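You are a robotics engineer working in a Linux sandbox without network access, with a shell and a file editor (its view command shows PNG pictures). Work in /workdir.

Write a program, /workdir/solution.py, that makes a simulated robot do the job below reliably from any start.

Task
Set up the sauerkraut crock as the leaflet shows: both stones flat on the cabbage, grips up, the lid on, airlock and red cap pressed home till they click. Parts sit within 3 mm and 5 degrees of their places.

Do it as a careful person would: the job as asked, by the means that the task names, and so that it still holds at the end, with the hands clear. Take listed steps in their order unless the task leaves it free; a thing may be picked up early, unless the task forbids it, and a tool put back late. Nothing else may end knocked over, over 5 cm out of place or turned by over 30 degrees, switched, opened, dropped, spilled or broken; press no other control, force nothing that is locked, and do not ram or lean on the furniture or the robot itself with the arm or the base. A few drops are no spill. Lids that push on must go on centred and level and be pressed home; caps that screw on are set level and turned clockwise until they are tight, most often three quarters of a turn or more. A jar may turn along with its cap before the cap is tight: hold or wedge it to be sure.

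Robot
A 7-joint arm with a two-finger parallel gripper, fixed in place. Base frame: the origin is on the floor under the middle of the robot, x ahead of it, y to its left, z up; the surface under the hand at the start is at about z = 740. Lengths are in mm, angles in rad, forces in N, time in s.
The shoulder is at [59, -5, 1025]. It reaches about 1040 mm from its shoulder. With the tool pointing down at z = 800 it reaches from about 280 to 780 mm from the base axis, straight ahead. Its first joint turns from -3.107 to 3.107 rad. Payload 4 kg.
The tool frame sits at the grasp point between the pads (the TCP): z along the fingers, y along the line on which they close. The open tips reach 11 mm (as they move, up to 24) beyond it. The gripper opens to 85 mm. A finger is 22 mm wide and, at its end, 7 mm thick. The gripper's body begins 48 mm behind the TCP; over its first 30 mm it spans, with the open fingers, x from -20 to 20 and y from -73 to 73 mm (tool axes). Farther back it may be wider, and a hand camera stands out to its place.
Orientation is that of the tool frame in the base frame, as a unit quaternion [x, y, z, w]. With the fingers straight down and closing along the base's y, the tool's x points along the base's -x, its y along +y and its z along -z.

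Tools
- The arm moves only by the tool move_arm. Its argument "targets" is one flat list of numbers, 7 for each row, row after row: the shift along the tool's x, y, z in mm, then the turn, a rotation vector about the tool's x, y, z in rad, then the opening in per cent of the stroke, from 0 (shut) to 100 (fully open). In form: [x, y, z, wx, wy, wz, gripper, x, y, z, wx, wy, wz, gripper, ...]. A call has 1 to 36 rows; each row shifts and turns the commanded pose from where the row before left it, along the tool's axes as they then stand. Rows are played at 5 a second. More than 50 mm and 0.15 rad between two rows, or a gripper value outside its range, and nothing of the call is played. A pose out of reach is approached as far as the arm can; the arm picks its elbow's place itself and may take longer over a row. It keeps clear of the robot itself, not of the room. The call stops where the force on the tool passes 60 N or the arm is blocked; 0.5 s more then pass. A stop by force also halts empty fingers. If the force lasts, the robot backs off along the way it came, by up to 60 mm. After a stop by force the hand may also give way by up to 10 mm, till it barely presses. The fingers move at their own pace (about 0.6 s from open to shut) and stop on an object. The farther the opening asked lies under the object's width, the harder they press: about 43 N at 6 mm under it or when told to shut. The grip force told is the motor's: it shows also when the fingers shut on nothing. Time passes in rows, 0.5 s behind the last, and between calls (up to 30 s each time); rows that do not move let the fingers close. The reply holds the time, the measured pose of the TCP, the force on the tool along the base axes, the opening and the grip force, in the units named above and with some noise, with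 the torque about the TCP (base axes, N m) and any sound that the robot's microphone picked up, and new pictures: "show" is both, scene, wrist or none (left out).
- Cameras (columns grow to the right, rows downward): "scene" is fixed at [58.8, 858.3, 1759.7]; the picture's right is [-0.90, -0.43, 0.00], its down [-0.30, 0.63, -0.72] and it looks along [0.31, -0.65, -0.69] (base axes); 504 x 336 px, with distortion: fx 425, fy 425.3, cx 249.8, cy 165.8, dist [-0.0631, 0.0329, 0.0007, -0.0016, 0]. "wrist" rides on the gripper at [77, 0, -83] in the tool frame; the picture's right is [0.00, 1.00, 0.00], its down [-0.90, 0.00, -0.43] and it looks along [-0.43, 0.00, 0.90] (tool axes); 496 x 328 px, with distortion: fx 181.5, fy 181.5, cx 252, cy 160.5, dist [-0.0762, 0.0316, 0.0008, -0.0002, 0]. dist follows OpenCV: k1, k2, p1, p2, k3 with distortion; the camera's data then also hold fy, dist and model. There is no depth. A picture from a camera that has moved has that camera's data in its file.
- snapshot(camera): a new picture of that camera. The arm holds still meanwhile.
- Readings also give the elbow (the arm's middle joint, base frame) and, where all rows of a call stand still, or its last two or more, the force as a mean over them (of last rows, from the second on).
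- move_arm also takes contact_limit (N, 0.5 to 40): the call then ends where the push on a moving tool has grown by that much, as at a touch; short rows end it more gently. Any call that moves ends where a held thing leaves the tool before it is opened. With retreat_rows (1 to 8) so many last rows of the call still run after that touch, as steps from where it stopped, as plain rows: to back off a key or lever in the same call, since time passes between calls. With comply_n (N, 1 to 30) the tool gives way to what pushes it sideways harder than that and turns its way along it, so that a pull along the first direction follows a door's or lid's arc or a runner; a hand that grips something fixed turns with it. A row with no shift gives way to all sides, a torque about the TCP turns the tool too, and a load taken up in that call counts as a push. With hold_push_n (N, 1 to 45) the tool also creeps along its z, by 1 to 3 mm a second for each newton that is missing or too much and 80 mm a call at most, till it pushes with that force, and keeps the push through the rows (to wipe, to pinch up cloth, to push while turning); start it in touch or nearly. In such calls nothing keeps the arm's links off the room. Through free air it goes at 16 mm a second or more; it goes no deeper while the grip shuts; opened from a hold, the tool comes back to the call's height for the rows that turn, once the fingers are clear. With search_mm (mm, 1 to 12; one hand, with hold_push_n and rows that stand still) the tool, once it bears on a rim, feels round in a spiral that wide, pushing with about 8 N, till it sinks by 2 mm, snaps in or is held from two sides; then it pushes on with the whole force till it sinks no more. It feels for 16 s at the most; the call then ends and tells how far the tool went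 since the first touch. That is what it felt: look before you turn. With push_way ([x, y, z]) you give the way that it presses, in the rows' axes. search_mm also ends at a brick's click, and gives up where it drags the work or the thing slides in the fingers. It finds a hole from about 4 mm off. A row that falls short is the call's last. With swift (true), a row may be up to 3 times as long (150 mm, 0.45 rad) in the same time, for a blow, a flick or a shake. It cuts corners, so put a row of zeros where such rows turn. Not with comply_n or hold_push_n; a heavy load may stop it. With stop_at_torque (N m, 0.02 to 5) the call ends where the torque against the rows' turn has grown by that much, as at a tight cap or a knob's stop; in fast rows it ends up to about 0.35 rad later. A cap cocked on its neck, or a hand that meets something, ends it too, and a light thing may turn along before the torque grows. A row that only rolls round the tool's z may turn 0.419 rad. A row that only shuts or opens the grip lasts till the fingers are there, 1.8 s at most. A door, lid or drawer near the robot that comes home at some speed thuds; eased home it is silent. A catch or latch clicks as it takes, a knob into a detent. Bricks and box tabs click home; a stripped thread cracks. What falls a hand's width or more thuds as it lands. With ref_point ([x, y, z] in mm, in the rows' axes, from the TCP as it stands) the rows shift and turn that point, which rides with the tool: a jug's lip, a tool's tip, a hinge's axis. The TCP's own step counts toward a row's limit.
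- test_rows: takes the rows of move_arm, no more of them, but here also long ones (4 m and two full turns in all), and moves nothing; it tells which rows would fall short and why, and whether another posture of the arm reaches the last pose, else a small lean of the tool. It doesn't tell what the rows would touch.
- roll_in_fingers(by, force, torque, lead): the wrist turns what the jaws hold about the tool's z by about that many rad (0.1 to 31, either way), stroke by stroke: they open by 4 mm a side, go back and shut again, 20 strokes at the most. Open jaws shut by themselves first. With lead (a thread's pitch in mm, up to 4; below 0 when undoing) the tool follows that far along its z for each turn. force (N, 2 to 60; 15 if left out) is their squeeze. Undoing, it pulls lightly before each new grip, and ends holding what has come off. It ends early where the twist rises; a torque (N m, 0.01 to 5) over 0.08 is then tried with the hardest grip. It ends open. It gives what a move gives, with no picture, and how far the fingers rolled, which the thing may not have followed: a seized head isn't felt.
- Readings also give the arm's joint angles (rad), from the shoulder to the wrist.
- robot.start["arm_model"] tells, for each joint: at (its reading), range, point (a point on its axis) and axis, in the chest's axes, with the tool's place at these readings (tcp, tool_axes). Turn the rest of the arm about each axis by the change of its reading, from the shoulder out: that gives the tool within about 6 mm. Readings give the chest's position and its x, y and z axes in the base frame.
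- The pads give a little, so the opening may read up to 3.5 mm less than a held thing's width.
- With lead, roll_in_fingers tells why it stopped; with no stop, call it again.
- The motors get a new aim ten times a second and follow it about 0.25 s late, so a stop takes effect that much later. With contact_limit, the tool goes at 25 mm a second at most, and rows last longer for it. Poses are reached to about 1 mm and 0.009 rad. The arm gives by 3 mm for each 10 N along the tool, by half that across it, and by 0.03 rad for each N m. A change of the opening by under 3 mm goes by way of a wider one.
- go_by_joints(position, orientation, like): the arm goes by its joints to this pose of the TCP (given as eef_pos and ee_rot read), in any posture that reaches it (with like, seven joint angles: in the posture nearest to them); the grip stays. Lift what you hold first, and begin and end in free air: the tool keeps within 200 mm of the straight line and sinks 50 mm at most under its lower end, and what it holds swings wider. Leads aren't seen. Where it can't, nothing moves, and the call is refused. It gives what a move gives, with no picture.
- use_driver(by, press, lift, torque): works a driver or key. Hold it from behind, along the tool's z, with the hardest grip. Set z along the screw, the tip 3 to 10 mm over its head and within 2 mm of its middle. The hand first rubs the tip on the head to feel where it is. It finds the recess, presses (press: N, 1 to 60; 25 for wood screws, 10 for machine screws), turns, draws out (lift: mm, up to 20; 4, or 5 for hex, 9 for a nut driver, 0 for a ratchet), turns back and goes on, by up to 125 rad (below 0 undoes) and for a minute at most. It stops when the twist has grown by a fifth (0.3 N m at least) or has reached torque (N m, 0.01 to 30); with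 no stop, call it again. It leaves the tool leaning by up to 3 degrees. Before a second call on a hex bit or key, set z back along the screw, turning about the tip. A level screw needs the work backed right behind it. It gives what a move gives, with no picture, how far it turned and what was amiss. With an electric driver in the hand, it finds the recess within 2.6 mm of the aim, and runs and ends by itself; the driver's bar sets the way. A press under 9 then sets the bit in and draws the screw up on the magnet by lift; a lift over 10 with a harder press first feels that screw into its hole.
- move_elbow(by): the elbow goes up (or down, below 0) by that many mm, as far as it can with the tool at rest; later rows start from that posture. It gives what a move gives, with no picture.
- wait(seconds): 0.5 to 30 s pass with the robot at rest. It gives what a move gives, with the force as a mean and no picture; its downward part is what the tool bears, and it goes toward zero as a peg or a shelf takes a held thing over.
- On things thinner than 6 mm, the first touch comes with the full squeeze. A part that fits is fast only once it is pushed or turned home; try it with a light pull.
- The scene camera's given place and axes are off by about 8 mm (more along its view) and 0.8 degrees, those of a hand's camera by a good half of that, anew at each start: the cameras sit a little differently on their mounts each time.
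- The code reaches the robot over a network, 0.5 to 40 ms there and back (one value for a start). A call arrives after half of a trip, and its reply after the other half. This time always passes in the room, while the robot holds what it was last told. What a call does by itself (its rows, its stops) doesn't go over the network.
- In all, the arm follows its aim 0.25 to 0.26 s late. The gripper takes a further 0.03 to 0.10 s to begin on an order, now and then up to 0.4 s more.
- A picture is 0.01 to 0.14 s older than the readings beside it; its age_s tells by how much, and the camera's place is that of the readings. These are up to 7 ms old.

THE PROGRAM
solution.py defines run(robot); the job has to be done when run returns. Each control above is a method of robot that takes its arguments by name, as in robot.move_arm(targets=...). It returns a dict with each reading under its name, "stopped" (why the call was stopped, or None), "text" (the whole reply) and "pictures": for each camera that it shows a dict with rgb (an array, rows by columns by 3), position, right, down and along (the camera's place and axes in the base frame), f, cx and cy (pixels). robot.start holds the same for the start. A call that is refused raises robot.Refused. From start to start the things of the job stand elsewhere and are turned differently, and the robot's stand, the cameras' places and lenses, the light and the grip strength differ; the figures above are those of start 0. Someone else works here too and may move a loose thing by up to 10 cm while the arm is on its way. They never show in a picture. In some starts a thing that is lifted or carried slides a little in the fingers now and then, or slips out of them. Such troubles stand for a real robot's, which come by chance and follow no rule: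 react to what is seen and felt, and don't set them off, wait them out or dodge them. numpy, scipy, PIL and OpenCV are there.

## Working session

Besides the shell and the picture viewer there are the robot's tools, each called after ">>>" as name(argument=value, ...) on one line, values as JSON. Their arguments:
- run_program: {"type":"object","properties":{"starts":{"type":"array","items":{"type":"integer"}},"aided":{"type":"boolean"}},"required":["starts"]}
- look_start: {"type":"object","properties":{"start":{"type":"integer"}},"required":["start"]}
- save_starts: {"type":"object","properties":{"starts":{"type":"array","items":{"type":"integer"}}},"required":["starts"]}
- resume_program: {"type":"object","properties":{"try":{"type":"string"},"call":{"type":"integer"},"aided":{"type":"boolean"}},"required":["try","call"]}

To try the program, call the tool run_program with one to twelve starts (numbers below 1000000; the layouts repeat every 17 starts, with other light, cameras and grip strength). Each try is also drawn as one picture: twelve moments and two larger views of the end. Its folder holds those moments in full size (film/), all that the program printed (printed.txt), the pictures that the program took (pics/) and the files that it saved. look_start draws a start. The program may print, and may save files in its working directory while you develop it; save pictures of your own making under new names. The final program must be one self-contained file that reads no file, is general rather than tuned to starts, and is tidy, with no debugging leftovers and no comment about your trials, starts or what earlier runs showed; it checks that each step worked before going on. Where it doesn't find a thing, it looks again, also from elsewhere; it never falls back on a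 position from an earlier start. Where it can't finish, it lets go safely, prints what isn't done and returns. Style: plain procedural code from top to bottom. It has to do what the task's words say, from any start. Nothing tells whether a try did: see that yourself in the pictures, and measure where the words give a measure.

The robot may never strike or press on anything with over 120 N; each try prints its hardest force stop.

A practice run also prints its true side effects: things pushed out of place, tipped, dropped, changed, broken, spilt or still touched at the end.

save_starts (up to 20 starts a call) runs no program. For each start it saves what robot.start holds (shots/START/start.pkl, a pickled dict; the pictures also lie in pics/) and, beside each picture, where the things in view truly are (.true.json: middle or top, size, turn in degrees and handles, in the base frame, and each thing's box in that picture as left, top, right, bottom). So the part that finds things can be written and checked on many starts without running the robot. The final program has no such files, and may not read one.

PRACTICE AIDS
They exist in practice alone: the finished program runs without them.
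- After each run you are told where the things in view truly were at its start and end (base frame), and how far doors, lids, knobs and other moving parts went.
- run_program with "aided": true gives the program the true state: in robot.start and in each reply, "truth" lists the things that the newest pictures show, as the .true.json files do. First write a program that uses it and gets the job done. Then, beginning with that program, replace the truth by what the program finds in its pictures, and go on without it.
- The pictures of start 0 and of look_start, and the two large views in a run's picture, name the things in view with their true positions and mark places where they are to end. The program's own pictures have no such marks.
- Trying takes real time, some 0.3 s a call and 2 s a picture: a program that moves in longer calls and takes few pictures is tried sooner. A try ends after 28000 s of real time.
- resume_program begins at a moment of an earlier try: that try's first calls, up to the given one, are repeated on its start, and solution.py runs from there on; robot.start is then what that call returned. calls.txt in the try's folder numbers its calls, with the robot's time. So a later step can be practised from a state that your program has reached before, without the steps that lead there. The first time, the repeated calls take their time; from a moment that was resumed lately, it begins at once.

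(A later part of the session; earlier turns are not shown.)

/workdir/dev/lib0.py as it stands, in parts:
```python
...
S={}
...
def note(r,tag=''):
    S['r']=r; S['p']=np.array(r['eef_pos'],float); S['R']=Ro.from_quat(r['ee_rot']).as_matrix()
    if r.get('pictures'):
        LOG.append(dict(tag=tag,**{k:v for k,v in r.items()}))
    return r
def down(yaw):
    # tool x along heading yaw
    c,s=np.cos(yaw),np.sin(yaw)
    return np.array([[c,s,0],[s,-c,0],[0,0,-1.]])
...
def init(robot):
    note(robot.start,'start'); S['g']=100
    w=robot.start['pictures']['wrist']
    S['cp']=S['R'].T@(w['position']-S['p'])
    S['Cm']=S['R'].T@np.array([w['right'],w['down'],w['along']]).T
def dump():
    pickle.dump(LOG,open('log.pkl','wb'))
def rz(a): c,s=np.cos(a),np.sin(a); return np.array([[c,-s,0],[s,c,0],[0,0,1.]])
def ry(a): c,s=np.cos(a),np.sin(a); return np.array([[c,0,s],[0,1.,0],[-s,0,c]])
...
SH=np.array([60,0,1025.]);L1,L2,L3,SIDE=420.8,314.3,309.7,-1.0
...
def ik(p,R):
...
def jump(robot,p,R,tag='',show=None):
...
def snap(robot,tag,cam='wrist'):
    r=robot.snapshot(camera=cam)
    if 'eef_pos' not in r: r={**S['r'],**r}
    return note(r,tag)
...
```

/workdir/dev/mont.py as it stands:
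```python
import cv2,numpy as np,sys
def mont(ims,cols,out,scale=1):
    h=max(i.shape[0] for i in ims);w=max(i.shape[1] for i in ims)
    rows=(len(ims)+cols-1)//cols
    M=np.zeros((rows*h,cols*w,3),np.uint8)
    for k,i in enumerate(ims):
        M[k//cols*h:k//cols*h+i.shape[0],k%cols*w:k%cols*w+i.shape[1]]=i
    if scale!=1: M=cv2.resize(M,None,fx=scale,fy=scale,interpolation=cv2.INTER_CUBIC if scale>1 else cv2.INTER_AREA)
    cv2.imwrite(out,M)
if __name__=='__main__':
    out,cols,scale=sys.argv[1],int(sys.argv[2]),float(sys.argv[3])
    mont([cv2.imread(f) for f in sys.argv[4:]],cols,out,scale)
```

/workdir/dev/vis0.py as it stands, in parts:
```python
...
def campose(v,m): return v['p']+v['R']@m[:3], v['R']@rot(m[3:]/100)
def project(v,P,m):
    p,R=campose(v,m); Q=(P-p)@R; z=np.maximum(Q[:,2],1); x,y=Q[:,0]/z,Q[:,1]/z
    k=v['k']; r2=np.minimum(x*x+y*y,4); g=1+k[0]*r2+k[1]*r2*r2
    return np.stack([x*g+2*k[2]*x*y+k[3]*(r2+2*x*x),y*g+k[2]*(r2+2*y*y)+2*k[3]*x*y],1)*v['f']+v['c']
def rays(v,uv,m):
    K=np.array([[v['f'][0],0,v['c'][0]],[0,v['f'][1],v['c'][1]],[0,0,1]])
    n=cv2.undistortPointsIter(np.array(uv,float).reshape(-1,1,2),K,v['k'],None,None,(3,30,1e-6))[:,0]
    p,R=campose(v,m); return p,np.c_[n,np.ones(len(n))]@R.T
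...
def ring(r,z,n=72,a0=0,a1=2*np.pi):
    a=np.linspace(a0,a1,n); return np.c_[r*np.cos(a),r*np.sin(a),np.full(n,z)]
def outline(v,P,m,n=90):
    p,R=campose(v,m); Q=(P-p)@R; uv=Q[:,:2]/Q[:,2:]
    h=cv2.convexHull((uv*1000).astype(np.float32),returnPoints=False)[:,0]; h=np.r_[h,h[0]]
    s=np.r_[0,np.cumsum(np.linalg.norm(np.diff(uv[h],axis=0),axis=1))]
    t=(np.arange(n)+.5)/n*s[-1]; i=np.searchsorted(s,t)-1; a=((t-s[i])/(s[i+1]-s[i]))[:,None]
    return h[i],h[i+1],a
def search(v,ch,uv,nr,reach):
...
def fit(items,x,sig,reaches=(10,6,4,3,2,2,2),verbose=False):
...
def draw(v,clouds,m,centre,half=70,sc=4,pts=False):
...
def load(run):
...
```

```bash
cd /workdir; sed -n 3,24p runs/005_start7/printed.txt | cut -c1-130; cat > dev/m2.py <<'E'
from vis0 import *
from mont import mont
import sys
from scipy.optimize import least_squares
def calib(V,verbose=True):
    sift=cv2.SIFT_create(contrastThreshold=0.03); F=[]
    for v in V:
        g=cv2.cvtColor(v['rgb'],cv2.COLOR_RGB2GRAY); k,d=sift.detectAndCompute(g,(~v['hand']).astype(np.uint8))
        F.append((np.array([q.pt for q in k])-0.25,d))
    M=[];m=np.zeros(6)
    for i in range(len(V)):
        for j in range(i):
            if np.linalg.norm(V[i]['p']-V[j]['p'])<40: continue
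            mm=[a for a,b in cv2.BFMatcher().knnMatch(F[i][1],F[j][1],k=2) if a.distance<.7*b.distance]
            if len(mm)<6: continue
            a=F[i][0][[q.queryIdx for q in mm]][:60];b=F[j][0][[q.trainIdx for q in mm]][:60]
            M.append((i,j,rays(V[i],a,m)[1]@V[i]['R'],rays(V[j],b,m)[1]@V[j]['R']))
    def res(m):
        o=[]
        for i,j,a,b in M:
            p,R=campose(V[i],m);q,Q=campose(V[j],m);da=a@R.T;db=b@Q.T;t=q-p
            la=np.cross(t,db)@R;lb=np.cross(da,t)@Q
            o.append((np.cross(t,db)*da).sum(1)/np.sqrt((la[:,:2]**2).sum(1)+(lb[:,:2]**2).sum(1))*181)
        return np.concatenate(o)
    for s in (3,1,.4): r=least_squares(res,m,loss='cauchy',f_scale=s); m=r.x
    if verbose: print(len(r.fun),np.median(abs(r.fun)),m,np.sqrt(np.diag(np.linalg.inv(r.jac.T@r.jac)))*.3)
    return m
if __name__=='__main__':
  for run in ('005_start7','006_start9'):
    V=load(run); print([(i,v['tag'][-5:]) for i,v in enumerate(V)])
    m=calib(V); np.save(f'm_{run}.npy',m); calib(V[::2]); calib(V[1::2])
    mont([v['rgb'][...,::-1] for v in V[1:]],6,f'../viz/{run}.png',.62)
E
cd dev; python3 m2.py
```

```text
settle t 8.9 err [ 0.5  0.7 -0.1] [-0.11  0.34  0.23] F [0.5, 0.5, 0.1] op 85.3 None
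  wait [ 0.1  0.8 -0.5] [1.0, 0.003, -0.001, 0.001]
  wait [ 0.1  0.8 -0.5] [1.0, 0.003, -0.001, 0.001]
  zero [ 0.1  0.8 -0.5] [1.0, 0.003, -0.001, 0.001]
  zero [ 0.1  0.8 -0.5] [1.0, 0.003, -0.001, 0.001]
  again t 13.1 err [ 0.7  0.3 -0.4] [-0.11  0.11 -0.23] F [-0.5, -0.1, -0.2] op 85.3 None
  again t 13.8 err [-0.7 -0.6  0.6] [ 0.23 -0.34  0.23] F [0.3, -0.2, 1.3] op 85.3 None
settle t 14.7 err [-0.4  0.8  0.3] [-0.23  0.23  0.23] F [0.8, 0.1, -0.7] op 85.3 None
  wait [-0.4  0.6  0.3] [1.0, 0.002, -0.001, 0.0]
  wait [-0.4  0.6  0.2] [1.0, 0.002, -0.002, 0.0]
  zero [-0.4  0.6  0.2] [1.0, 0.002, -0.001, 0.0]
  zero [-0.4  0.6  0.2] [1.0, 0.002, -0.001, 0.0]
  again t 18.9 err [ 0.  -0.4  0.2] [ 0.    0.11 -0.34] F [0.0, 0.3, 0.5] op 85.3 None
  again t 19.6 err [-0.1 -0.3  0.1] [ 0.    0.23 -0.34] F [0.0, 0.1, -0.7] op 85.3 None
settle t 20.6 err [-0.4  0.  -0.1] [ 0.   -0.23  0.11] F [-0.4, -0.8, 0.3] op 85.3 None
  wait [0.  0.2 0.1] [1.0, 0.001, 0.003, -0.002]
  wait [0.  0.3 0.1] [1.0, 0.001, 0.003, -0.002]
  zero [0.  0.3 0.1] [1.0, 0.001, 0.003, -0.002]
  zero [0.  0.2 0.1] [1.0, 0.001, 0.003, -0.002]
  again t 24.8 err [ 0.2  0.5 -1. ] [-0.11  0.23  0.11] F [0.4, 0.0, 0.1] op 85.3 None
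  again t 25.5 err [-0.3 -1.1  0.4] [-0.11  0.11  0.11] F [-0.8, -0.6, 0.1] op 85.3 None
jump stoneware crock dt 1.9 err [ 0.17 -1.04 -0.3 ] [ 0.33 -0.02 -0.01] [ 0.    0.    0.01 -0.   -0.02  0.    0.02] None
[(0, 'start'), (1, 'over'), (2, 'crock'), (3, 'crock'), (4, 'crock'), (5, 'crock'), (6, 'crock'), (7, 'crock'), (8, 'stone'), (9, 'stone'), (10, 'stone'), (11, 'stone'), (12, 'stone'), (13, 'stone'), (14, 'k lid'), (15, 'k lid'), (16, 'k lid'), (17, 'k lid'), (18, 'k lid'), (19, 'k lid'), (20, 'k lid'), (21, 'k lid'), (22, 'rlock'), (23, 'rlock'), (24, 'rlock'), (25, 'rlock'), (26, 'k cap'), (27, 'k cap'), (28, 'k cap')]
3508 41.23980532699176 [-8.42  7.99 -8.08  6.9   3.41 -1.35] [0.09 0.23 0.29 0.03 0.05 0.05]
709 43.25631711922029 [-43.96   4.22 -81.52  14.16  12.72 -16.39] [0.21 0.31 0.2  0.06 0.05 0.07]
948 27.00755436316922 [  51.28   27.14 -303.94    7.22    5.68   -2.53] [0.27 0.22 0.36 0.07 0.09 0.1 ]
[(0, 'start'), (1, 'over'), (2, 'crock'), (3, 'crock'), (4, 'crock'), (5, 'crock'), (6, 'crock'), (7, 'crock'), (8, 'crock'), (9, 'crock'), (10, 'stone'), (11, 'stone'), (12, 'k lid'), (13, 'k lid'), (14, 'k lid'), (15, 'k lid'), (16, 'rlock'), (17, 'rlock'), (18, 'rlock'), (19, 'rlock'), (20, 'rlock'), (21, 'rlock'), (22, 'rlock'), (23, 'rlock'), (24, 'rlock'), (25, 'rlock'), (26, 'k cap'), (27, 'k cap'), (28, 'k cap'), (29, 'k cap'), (30, 'k cap')]
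3397 48.38777091293852 [-0.27  3.6  -6.22  0.32  0.01 -0.19] [0.11 0.19 0.26 0.05 0.04 0.03]
843 64.98922612353472 [ 6.3   1.51 -6.73  0.25 -1.61  0.74] [0.12 0.25 0.28 0.06 0.07 0.07]
754 44.09257444691163 [-3.65  4.32 -3.7   0.24  0.91 -0.56] [0.09 0.24 0.31 0.09 0.07 0.07]
```

View /workdir/viz/005_start7.png

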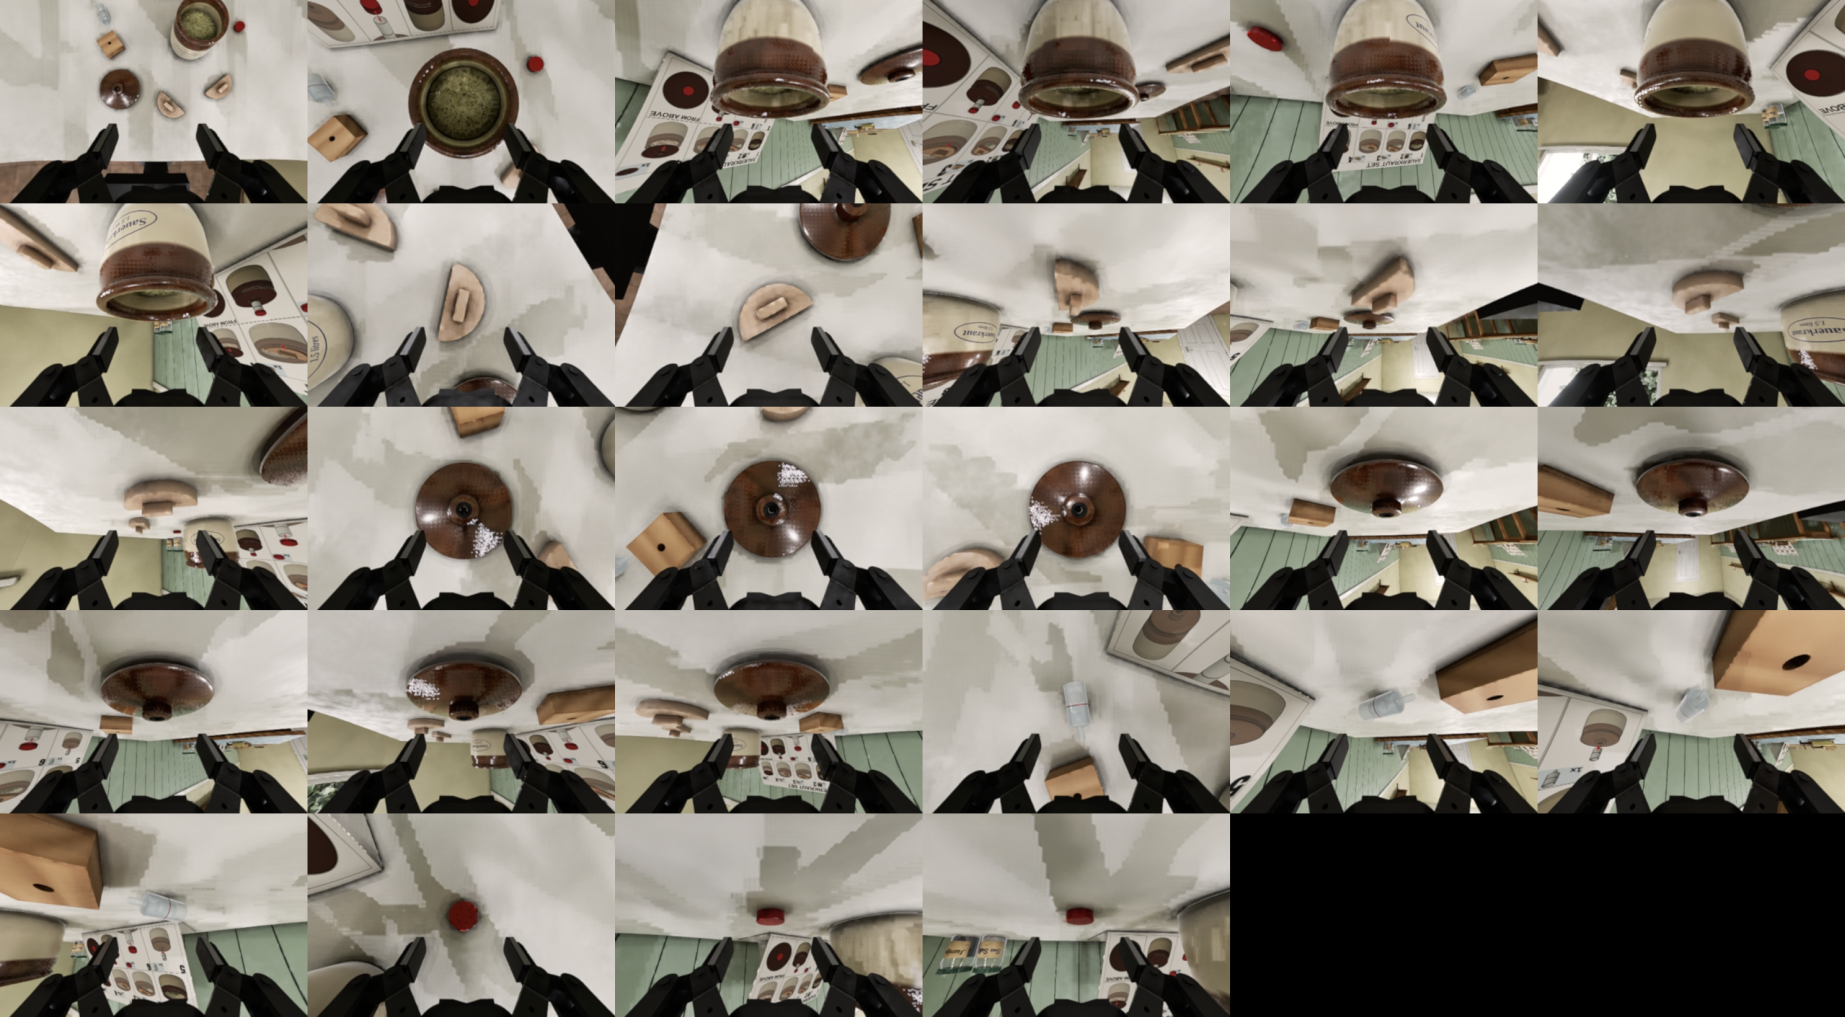

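```bash
cd /workdir/dev; python3 - <<'E'
s=open('m2.py').read()
s=s.replace("    for s in (3,1,.4): r=least_squares(res,m,loss='cauchy',f_scale=s); m=r.x\n","""    for s,lim in ((2,12),(1,5),(.4,2)):
        keep=abs(res(m))<lim
        r=least_squares(lambda m:np.r_[res(m)[keep],m/[5,5,5,1,1,1]],m,loss='cauchy',f_scale=s); m=r.x
""").replace("[:60]","").replace("    mont(","    #mont(")
open('m2.py','w').write(s)
E
python3 m2.py | grep -v start
cat > m3.py <<'E'
from vis0 import *
from mont import mont
import sys
def side(v,m,c,rr,z0,z1,sc,u=None):
    # picture resampled on the vertical plane through c that faces the camera
    p,R=campose(v,m); d=np.array(c[:2])-p[:2]; d/=np.linalg.norm(d); u=np.array([d[1],-d[0],0]) if u is None else u
    a,z=np.meshgrid(np.arange(-rr,rr,1/sc),np.arange(z1,z0,-1/sc))
    P=np.array([c[0],c[1],740])+a[...,None]*u+z[...,None]*[0,0,1]
    uv=project(v,P.reshape(-1,3),m).reshape(*a.shape,2).astype(np.float32)
    im=cv2.remap(np.clip(np.maximum(v['w'],0)**.6*220,0,255).astype(np.uint8)[...,::-1].copy(),uv,None,cv2.INTER_CUBIC)
    for A in range(-rr//10*10,rr,10):
        for Z in range(z0//10*10,z1,10): cv2.circle(im,(int((A+rr)*sc),int((z1-Z)*sc)),2 if A and Z else 3,(0,255,0) if A and Z else (255,0,0),-1)
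    return im
def top(v,m,c,z,rr,sc,yaw=0):
    a,b=np.meshgrid(np.arange(-rr,rr,1/sc),np.arange(rr,-rr,-1/sc)); y=np.radians(yaw)
    P=np.array([c[0],c[1],740+z])+a[...,None]*[np.cos(y),np.sin(y),0]+b[...,None]*[-np.sin(y),np.cos(y),0]
    uv=project(v,P.reshape(-1,3),m).reshape(*a.shape,2).astype(np.float32)
    im=cv2.remap(np.clip(np.maximum(v['w'],0)**.6*220,0,255).astype(np.uint8)[...,::-1].copy(),uv,None,cv2.INTER_CUBIC)
    for A in range(-rr//10*10,rr,10):
        for Z in range(-rr//10*10,rr,10): cv2.circle(im,(int((A+rr)*sc),int((rr-Z)*sc)),2 if A and Z else 3,(0,255,0) if A and Z else (255,0,0),-1)
    return im
if __name__=='__main__':
    V=load('005_start7');m=np.load('m_005_start7.npy')
    mont([side(V[17],m,[525,133],90,-35,55,5),side(V[5],m,[708,-128],90,75,165,5),side(V[12],m,[458,-43],90,-35,55,5),side(V[27],m,[768,-323],45,-15,30,10)],2,'../viz/a.png')
    mont([top(V[14],m,[525,133],36,30,10),top(V[2],m,[708,-128],128,85,3.5),top(V[8],m,[458,-43],18,66,4.5,47),top(V[8],m,[458,-43],36,40,7.5,47),top(V[22],m,[797,192],16,50,6,113-90),top(V[26],m,[768,-323],13,30,10)],3,'../viz/b.png')
E
python3 m3.py
```

```text
566 0.34344564387662213 [-3.99 -2.33 -1.84  0.46  0.9  -0.26] [0.13 0.27 0.3  0.05 0.04 0.03]
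66 0.662088885050953 [-6.11 10.18 -8.11  1.65  0.7  -0.77] [0.16 0.34 0.49 0.05 0.05 0.12]
188 0.2798900835556553 [ -2.51  -1.34 -10.58   0.24   1.11  -0.35] [0.14 0.33 0.28 0.09 0.07 0.06]
456 0.24349173369396734 [-0.21  3.78 -5.29  0.38  0.01 -0.22] [0.11 0.19 0.22 0.05 0.03 0.03]
88 0.2678627736631273 [-0.07  4.98 -7.21  0.69 -0.09 -0.01] [0.27 0.32 0.39 0.08 0.08 0.06]
128 0.2547056084766734 [-0.15  2.62 -2.59 -0.13 -0.04 -0.2 ] [0.2  0.11 0.26 0.09 0.11 0.08]
```

View /workdir/viz/a.png

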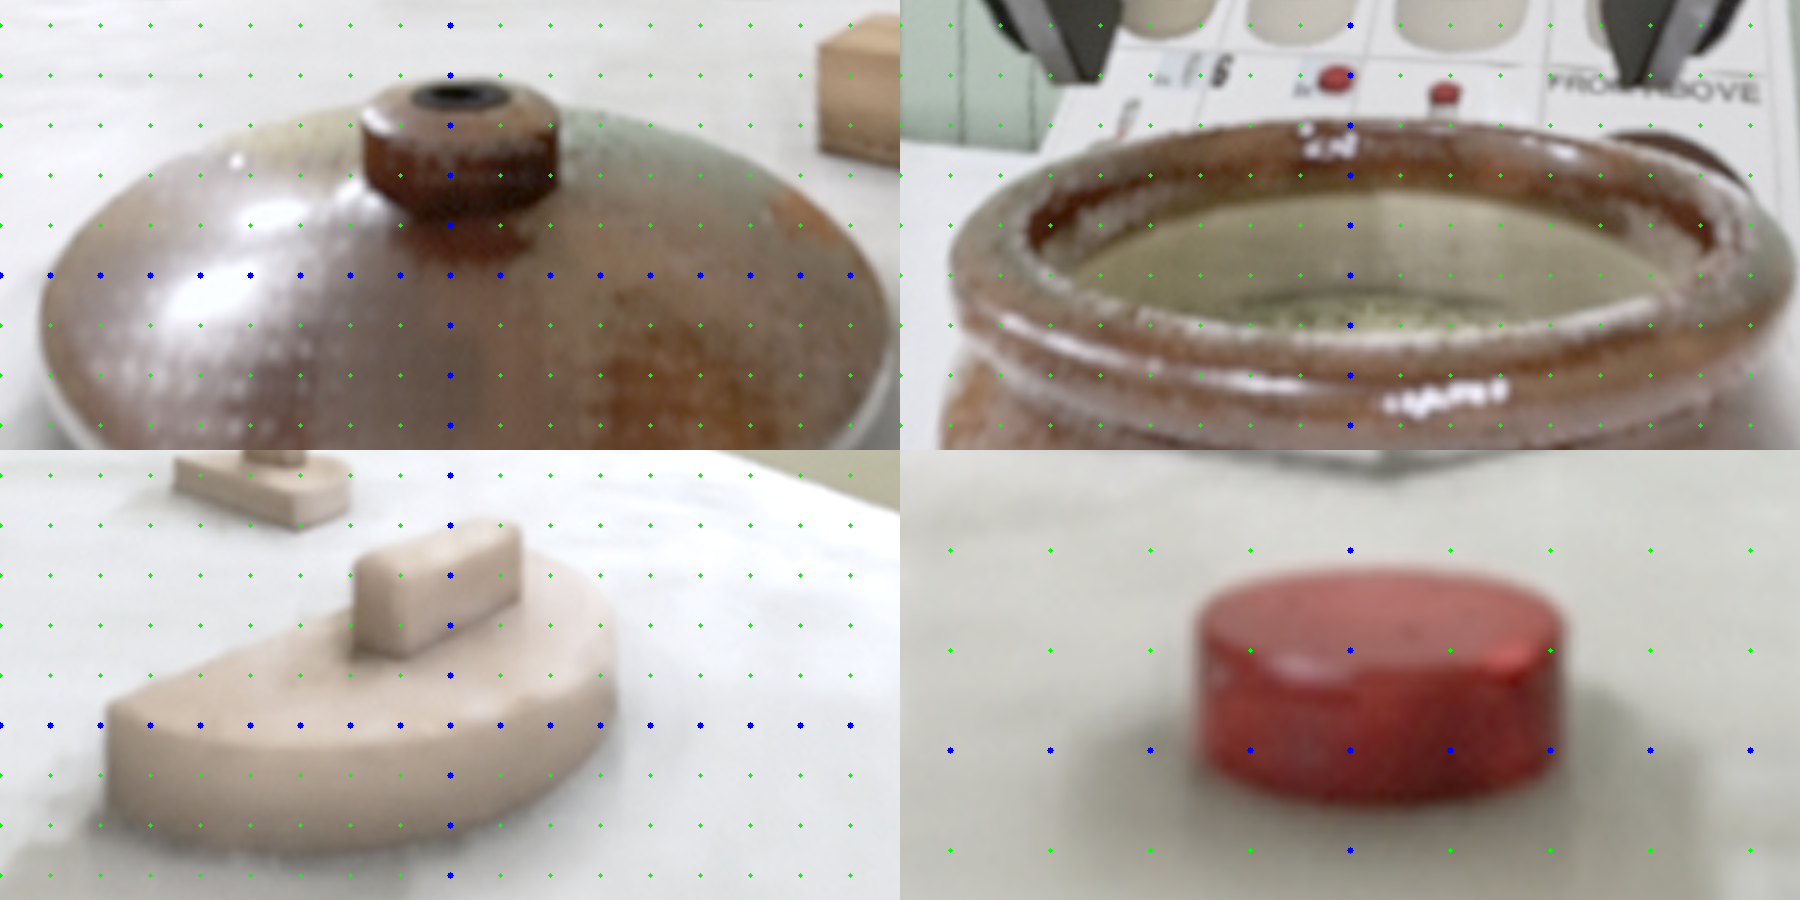

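View /workdir/viz/b.png

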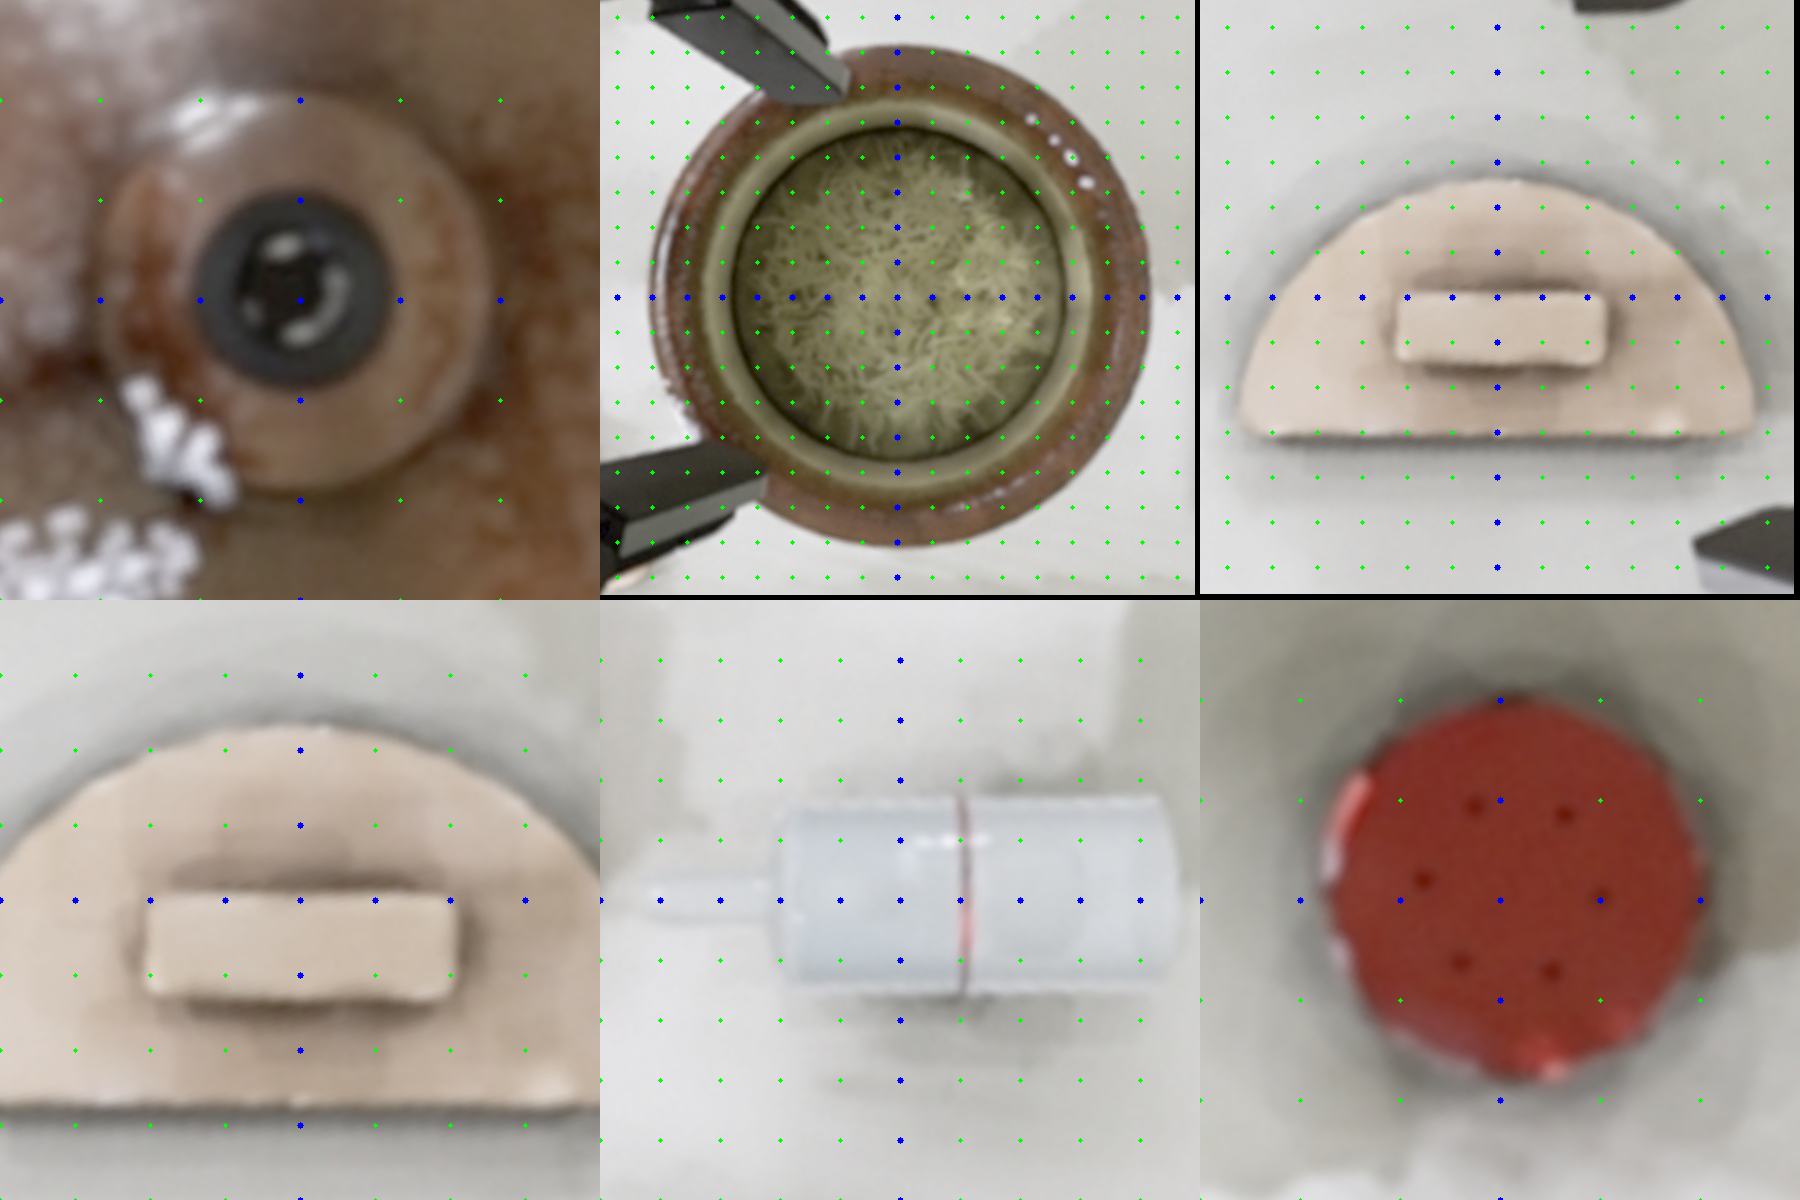

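```bash
cd /workdir/dev; cat > m4.py <<'E'
from vis0 import *
from mont import mont
from lib0 import rz
def go(run,crock,stone,lid,cap,vi):
    V=load(run);m=np.load(f'm_{run}.npy')
    x=list(m)+crock+stone+lid+cap+[19,13, 59,1.5,18, 73.5,9, 73,123, 0]
    sg=[3]*3+[1]*3+[3]*2+[3,3,3]+[3]*2+[3]*2+[1,1, 1,.01,2, 2,4, 3,3,.01]
    T=lambda x,i:np.array([x[i],x[i+1],740+x[24]])
    fcap=lambda x: np.r_[ring(x[15],0),ring(x[15],x[16]-1),ring(x[15]-1,x[16])]+T(x,13)
    def fst(x):
        a=np.arcsin(x[18]/x[17])
        return (np.r_[ring(x[17],0,40,a,np.pi-a),ring(x[17],x[19],40,a,np.pi-a)]-[0,(x[17]+x[18])/2,0])@rz(np.radians(x[10])).T+T(x,8)
    flid=lambda x: ring(x[20],x[21],120)+T(x,11)
    fcr=lambda x: np.r_[ring(x[22],x[23],120),ring(x[22]-1.5,x[23]+3.5,120),ring(x[22]-5,x[23]+5,120)]+T(x,6)
    its=[(V[i],'red',fcap) for i in vi[3]]+[(V[i],'red',fst) for i in vi[1]]+[(V[i],'dark',flid) for i in vi[2]]+[(V[i],'dark',fcr) for i in vi[0]]
    x=fit(its,x,sg,reaches=(6,4,3,2,2,2),verbose=True)
    print(x[:6],'\n',x[6:15]-np.array(crock+stone+lid+cap),'\n',x[15:]); np.save(f'm2_{run}.npy',x[:6])
    return [draw(v,[f(x)],x[:6],f(x).mean(0),*( (35,4) if f is fcap else (70,2) if f is fst else (140,1))) for v,_,f in its]
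a=go('005_start7',[708,-128],[458,-43,47],[525,133],[768,-323],([2],[8,9,10,11,12,13,1],[1,14,15,16],[1,2,26,27,28]))
b=go('006_start9',[584,-77],[754,100,-31],[764,322],[586,-221],([2,3,4],[1,10,11],[1,12],[1,26,27,28,29,30]))
mont(a+b,7,'../viz/a.png',.95)
E
python3 m4.py
```

```text
[(90, 0.9), (90, 0.34), (90, 0.22), (90, 0.23), (90, 0.15), (90, 0.42), (90, 0.46), (57, 0.24), (48, 0.42), (58, 0.53), (58, 0.36), (90, 0.22), (90, 0.46), (79, 0.24), (80, 0.14), (82, 0.18), (79, 0.08)] sd [0.11 0.11 0.33 0.06 0.06 0.06 0.09 0.09 0.06 0.07 0.09 0.06 0.06 0.07 0.06 0.06 0.09 0.14 0.01 0.1  0.23 0.69 1.35 2.68 0.01]
[-2.03 -4.94 -3.18 -0.49  0.71 -0.55] 
 [ 1.1  -1.41 -0.16 -1.07  0.03  0.38 -0.68  1.9  -0.72] 
 [ 18.77  12.68  58.33   1.5   17.28  76.97   5.62  74.55 123.8    0.01]
[(90, 0.69), (90, 0.21), (90, 0.28), (90, 0.21), (90, 0.26), (90, 0.43), (87, 0.38), (90, 0.11), (82, 0.26), (90, 0.33), (79, 0.1), (78, 0.12), (79, 0.11), (78, 0.09)] sd [0.12 0.12 0.46 0.07 0.07 0.06 0.12 0.05 0.1  0.08 0.13 0.11 0.1  0.05 0.06 0.07 0.09 0.2  0.01 0.18 0.24 0.67 1.3  2.61 0.01]
[ 0.07  2.27 -9.22 -0.38 -0.31  0.13] 
 [ 1.99 -0.34  1.6  -0.49 -0.1   1.72  0.1   1.24  1.19] 
 [ 19.01  13.41  59.05   1.5   17.42  74.53  13.53  75.6  124.34   0.01]
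```

View /workdir/viz/a.png

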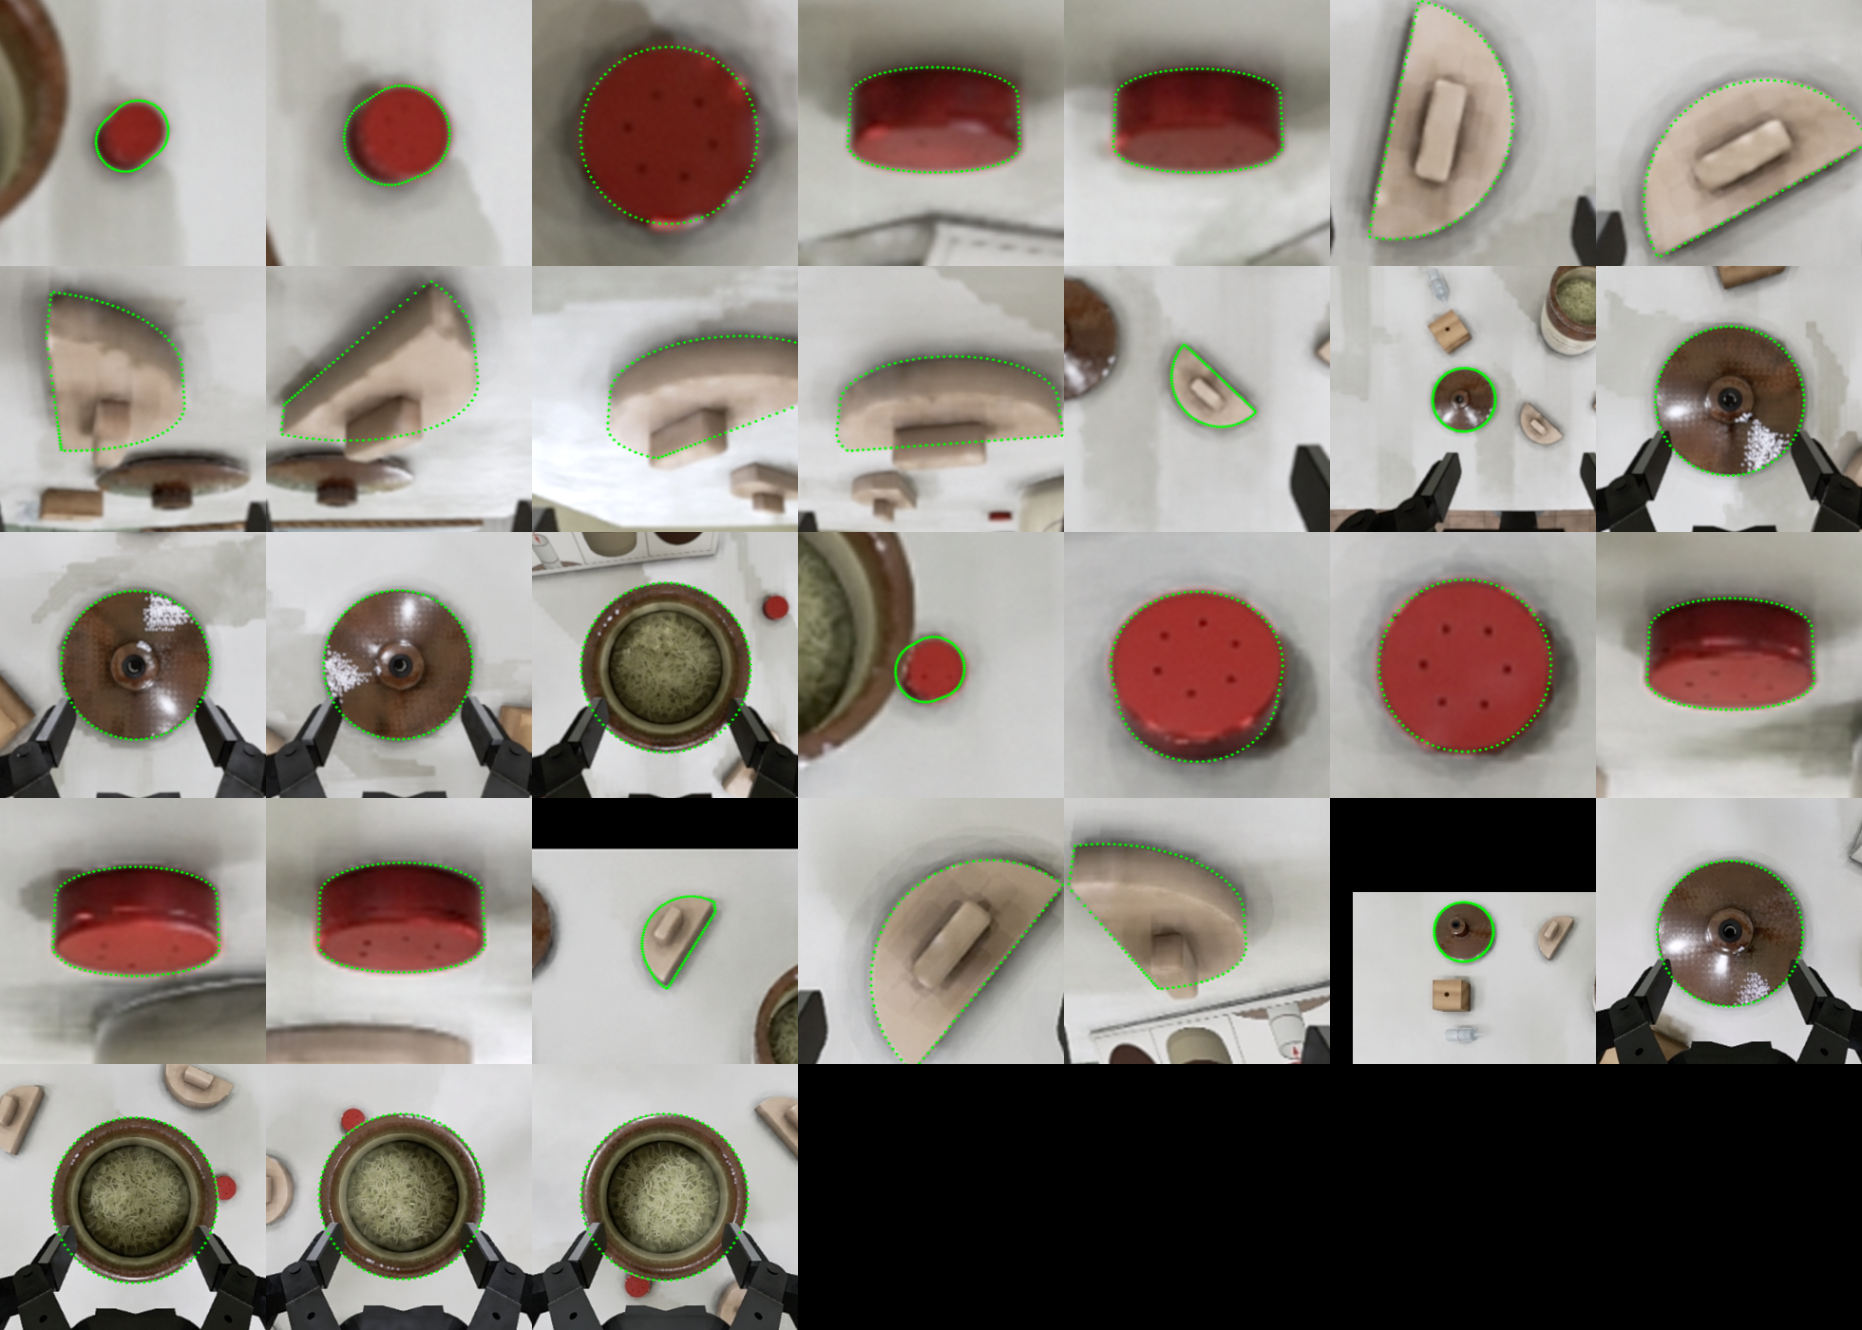

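```bash
cd /workdir/dev; cat > m5.py <<'E'
from vis0 import *
import vis0
from lib0 import rz,ry,SH,L1,L2,L3
from scipy.optimize import least_squares
import m2
def fk(q):
    A=rz(q[0])@ry(q[1]); B=A@rz(-q[2])@ry(q[3]); C=B@rz(-q[4])@ry(q[5])@rz(np.pi-q[6])
    return SH+A@[0,-11.8,L1]+B@[0,12.8,L2]+C[:,2]*L3,C
def go(run,crock,stone,lid,cap,vi):
    V=load(run);m=np.load(f'm2_{run}.npy')
    x=np.array(list(m)+crock+stone+lid+cap+[19,13, 59,1.5,17.5, 74,11, 75,124, 0]+[0]*4+[0]*7,float)
    T=lambda x,i:np.array([x[i],x[i+1],740+x[24]])
    fcap=lambda x: np.r_[ring(x[15],0),ring(x[15],x[16]-1),ring(x[15]-1,x[16])]+T(x,13)
    def fst(x):
        a=np.arcsin(x[18]/x[17])
        return (np.r_[ring(x[17],0,40,a,np.pi-a),ring(x[17],x[19],40,a,np.pi-a)]-[0,(x[17]+x[18])/2,0])@rz(np.radians(x[10])).T+T(x,8)
    flid=lambda x: ring(x[20],x[21],120)+T(x,11)
    fcr=lambda x: np.r_[ring(x[22],x[23],120),ring(x[22]-1.5,x[23]+3.5,120),ring(x[22]-5,x[23]+5,120)]+T(x,6)
    its=[(V[i],'red',fcap) for i in vi[3]]+[(V[i],'red',fst) for i in vi[1]]+[(V[i],'dark',flid) for i in vi[2]]+[(V[i],'dark',fcr) for i in vi[0]]
    def vv(v,x):
        q=np.array(v['r']['joint angles']);p0,R0=fk(q);p1,R1=fk(q+x[29:36]/1000);D=R1@R0.T
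        return {**v,'f':v['f']*(1+x[25]/100),'c':v['c']+x[26:28],'k':v['k']+[x[28]/100,0,0,0,0],'R':D@v['R'],'p':p1+D@(v['p']-p0)}
    base=[5]*3+[1]*3+[3]*2+[3,3,3]+[3]*2+[3]*2+[1,1, 1,.01,2, 2,4, 3,3,.01]
    for name,sg in (('plain',base+[1e-3]*11),('lens',base+[2,3,3,2]+[1e-3]*7),('joints',base+[1e-3]*4+[4]*7),('both',base+[2,3,3,2]+[4]*7)):
        y=x.copy();sg=np.array(sg)
        for reach in (4,3,2,2):
            obs=[]
            for v,ch,fn in its:
                w=vv(v,y);P=fn(y);i,j,a=outline(w,P,y[:6],40);uv=project(w,P[i]*(1-a)+P[j]*a,y[:6])
                tg=project(w,P[i]*(.99-a)+P[j]*(a+.01),y[:6])-uv; tg/=np.linalg.norm(tg,axis=1)[:,None];nr=np.c_[tg[:,1],-tg[:,0]]
                off,ok=search(w,ch,uv,nr,reach);obs.append((v,fn,i[ok],j[ok],a[ok],(uv+nr*off[:,None])[ok],nr[ok]))
            def res(y): return [((project(vv(v,y),fn(y)[i]*(1-a)+fn(y)[j]*a,y[:6])-u)*nr).sum(1) for v,fn,i,j,a,u,nr in obs]
            r=least_squares(lambda y:np.r_[np.concatenate(res(y))/.4,(y-x)/sg],y,loss='soft_l1',x_scale=sg,max_nfev=5);y=r.x
        print(name,round(r.cost),np.array([np.median(abs(q)) for q in res(y)]));print('   ',y[:6],y[6:15]-x[6:15],'\n   ',y[15:24],y[25:29],y[29:])
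go('005_start7',[708,-128],[458,-43,47],[525,133],[768,-323],([2],[8,9,10,11,12,13,1],[1,14,15,16],[1,2,26,27,28]))
go('006_start9',[584,-77],[754,100,-31],[764,322],[586,-221],([2,3,4],[1,10,11],[1,12],[1,26,27,28,29,30]))
E
python3 m5.py
```

```text
plain 381 [0.75 0.35 0.43 0.2  0.18 0.47 0.48 0.2  0.46 0.53 0.36 0.24 0.39 0.24 0.21 0.26 0.1 ]
    [-2.01 -4.58 -2.19 -0.32  0.7  -0.35] [ 1.09 -1.4  -0.04 -1.09 -0.    0.45 -0.76  1.71 -0.68] 
    [ 18.52  12.64  58.06   1.5   17.11  76.93   4.91  74.1  123.59] [ 0.  0. -0. -0.] [ 0.  0. -0. -0.  0. -0. -0.]
lens 351 [0.51 0.35 0.43 0.2  0.15 0.45 0.47 0.26 0.35 0.48 0.42 0.22 0.44 0.32 0.3  0.31 0.1 ]
    [-2.03 -4.87 -5.04 -0.68 -0.61 -0.43] [ 1.04 -1.16 -0.12 -1.14  0.16  0.42 -0.81  1.7  -0.65] 
    [ 18.5   12.57  58.03   1.5   17.07  77.2    4.22  74.35 123.71] [ 2.13 -2.55  0.44 -2.34] [ 0.  0. -0. -0. -0. -0. -0.]
joints 313 [0.63 0.46 0.37 0.21 0.14 0.25 0.26 0.21 0.24 0.43 0.15 0.19 0.37 0.28 0.33 0.25 0.1 ]
    [-1.87 -3.74 -2.18 -0.05  0.67 -0.17] [ 1.28 -0.62  0.31 -0.38 -0.11  0.45  0.01  1.65 -0.1 ] 
    [ 18.53  12.03  58.17   1.5   16.48  76.9    3.96  73.65 123.39] [ 0.  0. -0. -0.] [-0.37  2.83 -1.77 -1.52  0.33 -0.43 -1.37]
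both 289 [0.53 0.57 0.34 0.15 0.12 0.26 0.26 0.21 0.27 0.4  0.2  0.21 0.42 0.31 0.31 0.24 0.11]
    [-1.84 -3.81 -4.32  0.75  0.08 -0.28] [ 1.29 -0.48  0.1  -0.44  0.01  0.29 -0.05  1.54  0.02] 
    [ 18.55  12.08  58.15   1.5   16.59  76.99   3.62  73.79 123.46] [ 1.4  -1.08 -1.63 -0.89] [-0.05  2.59 -1.41 -1.12  0.06 -0.52 -1.41]
plain 309 [0.53 0.23 0.24 0.2  0.25 0.31 0.59 0.18 0.28 0.62 0.18 0.17 0.15 0.08]
    [-0.39  2.45 -6.06 -0.25 -0.04 -0.02] [ 1.94 -0.29  1.67 -0.56  0.04  2.16  0.02  1.13  1.05] 
    [ 18.6   12.99  57.85   1.5   17.08  76.27   6.27  73.64 124.83] [0. 0. 0. 0.] [ 0.  0.  0.  0.  0. -0. -0.]
lens 288 [0.43 0.4  0.3  0.2  0.36 0.37 0.68 0.23 0.19 0.35 0.12 0.12 0.11 0.1 ]
    [-0.07  2.61 -6.32 -1.36 -0.74 -0.04] [ 1.98 -0.3   1.92 -0.63  0.08  2.11 -0.02  1.31  1.35] 
    [ 18.68  12.98  58.04   1.5   17.02  75.45   8.9   74.28 124.26] [-0.09 -1.1   2.49 -0.1 ] [ 0.  0. -0.  0.  0. -0. -0.]
joints 213 [0.24 0.12 0.17 0.14 0.2  0.13 0.32 0.12 0.24 0.63 0.21 0.1  0.1  0.16]
    [-0.78  3.62 -3.37  0.21  0.14 -0.06] [ 1.87  0.1   0.51 -0.11  0.2   1.24  0.04  0.57  1.14] 
    [ 18.31  12.06  56.86   1.5   15.75  75.2    3.95  74.16 119.65] [0. 0. 0. 0.] [-0.48  3.84 -1.16 -0.8  -0.05 -0.28  1.38]
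both 198 [0.32 0.15 0.15 0.2  0.18 0.13 0.24 0.14 0.22 0.27 0.13 0.09 0.08 0.16]
    [-0.84  3.99 -0.32  1.45 -0.01 -0.08] [ 1.63  0.21  0.19 -0.19  0.13  1.13  0.02  0.36  1.03] 
    [ 18.09  11.85  56.12   1.5   15.73  75.59   0.48  71.63 122.32] [-1.14 -0.33 -2.11  1.63] [-0.27  5.15 -0.85 -1.31 -0.51  0.11  1.2 ]
```

```bash
cd /workdir; cat > dev/ex4.py <<'E'
def truth(robot,tag=''):
    r=snap(robot,tag,'scene'); a=r['truth']; r=snap(robot,tag)
    T=a+[t for t in r['truth'] if t not in a]
    print('TRUTH',tag,[(t['name'][-5:],t['centre'],t['yaw'],t['tilt']) for t in T if t['name'] not in('leaflet','airlock holder') and 'jar' not in t['name']],'tcp',S['p'])
    return T
def say(r): print('   |',' '.join(l for l in r['text'].split('\n') if l.split(':')[0] not in ('chest position','chest axes','elbow','joint angles','ee_rot',"joints allow a turn about the tool's z of")))
def grip(robot,g):
    S['g']=g; r=note(robot.move_arm(targets=[0]*6+[g])); say(r); return r
def touch(robot,d,lim,step=2):
    r=go(robot,S['p']+d,step=step,contact_limit=lim,tag='touch'); say(r); return r
def run(robot):
    init(robot)
    try:
        jump(robot,[450,-50,1050],down(0)@ry(0.44),'over')
        T=truth(robot,'over'); get=lambda n:[t for t in T if t['name']==n]
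        C=np.array(get('stoneware crock')[0]['centre']);b=np.arctan2(C[1],C[0]-60)
        up=np.array([0,0,1.])
        for k,t in enumerate(get('weighting stone')):
            y=np.radians(t['yaw']);c=np.array(t['centre'])+rz(y)@[0,-4.7,0];c[2]=785
            h=y if np.cos(y-np.arctan2(c[1],c[0]-60))>0 else y+np.pi
            side=1 if h==y else -1
            S['g']=50
            jump(robot,c+up*150,down(h)); go(robot,c+up*40,down(h)); snap(robot,'pre stone')
            go(robot,c,down(h)); grip(robot,0); truth(robot,'gripped')
            go(robot,c+up*160,down(h)); say(note(robot.wait(seconds=.5)))
            if k==0: Y=b if side==1 else b+np.pi
            else: Y+=np.pi
            H=Y if side==1 else Y+np.pi
            if k==1 and np.cos(H-b)<0: H+=0.0
            p=C+rz(Y)@[0,25.3,0];p[2]=930
            if ik(p,down(H)): jump(robot,p,down(H))
            else: 
                print('flip needed',np.degrees(H-b)); 
                go(robot,p,down(H))
            go(robot,p,down(H));truth(robot,'hover stone')
            touch(robot,-up*80,6); truth(robot,'down')
            say(note(robot.wait(seconds=.5)))
            grip(robot,30); go(robot,p,S['R']); truth(robot,'placed')
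        t=get('crock lid')[0];c=np.array(t['centre']);c[2]=785;h=np.arctan2(c[1],c[0]-60)
        S['g']=75
        jump(robot,c+up*160,down(h)); go(robot,c+up*40,down(h)); snap(robot,'pre lid')
        go(robot,c,down(h)); grip(robot,0); truth(robot,'gripped')
        go(robot,c+up*160,down(h)); say(note(robot.wait(seconds=.5)))
        p=C.copy();p[2]=935
        jump(robot,p-rz(b)@[60,0,0],down(b)); snap(robot,'lid offset');go(robot,p,down(b));truth(robot,'hover lid')
        touch(robot,-up*50,6); truth(robot,'down')
        touch(robot,-up*10,20,1); truth(robot,'pressed')
        grip(robot,70); go(robot,p+up*30,S['R']); truth(robot,'placed')
    finally: dump()
E
cat dev/lib0.py dev/ex4.py > solution.py
```

```text
(no output)
```

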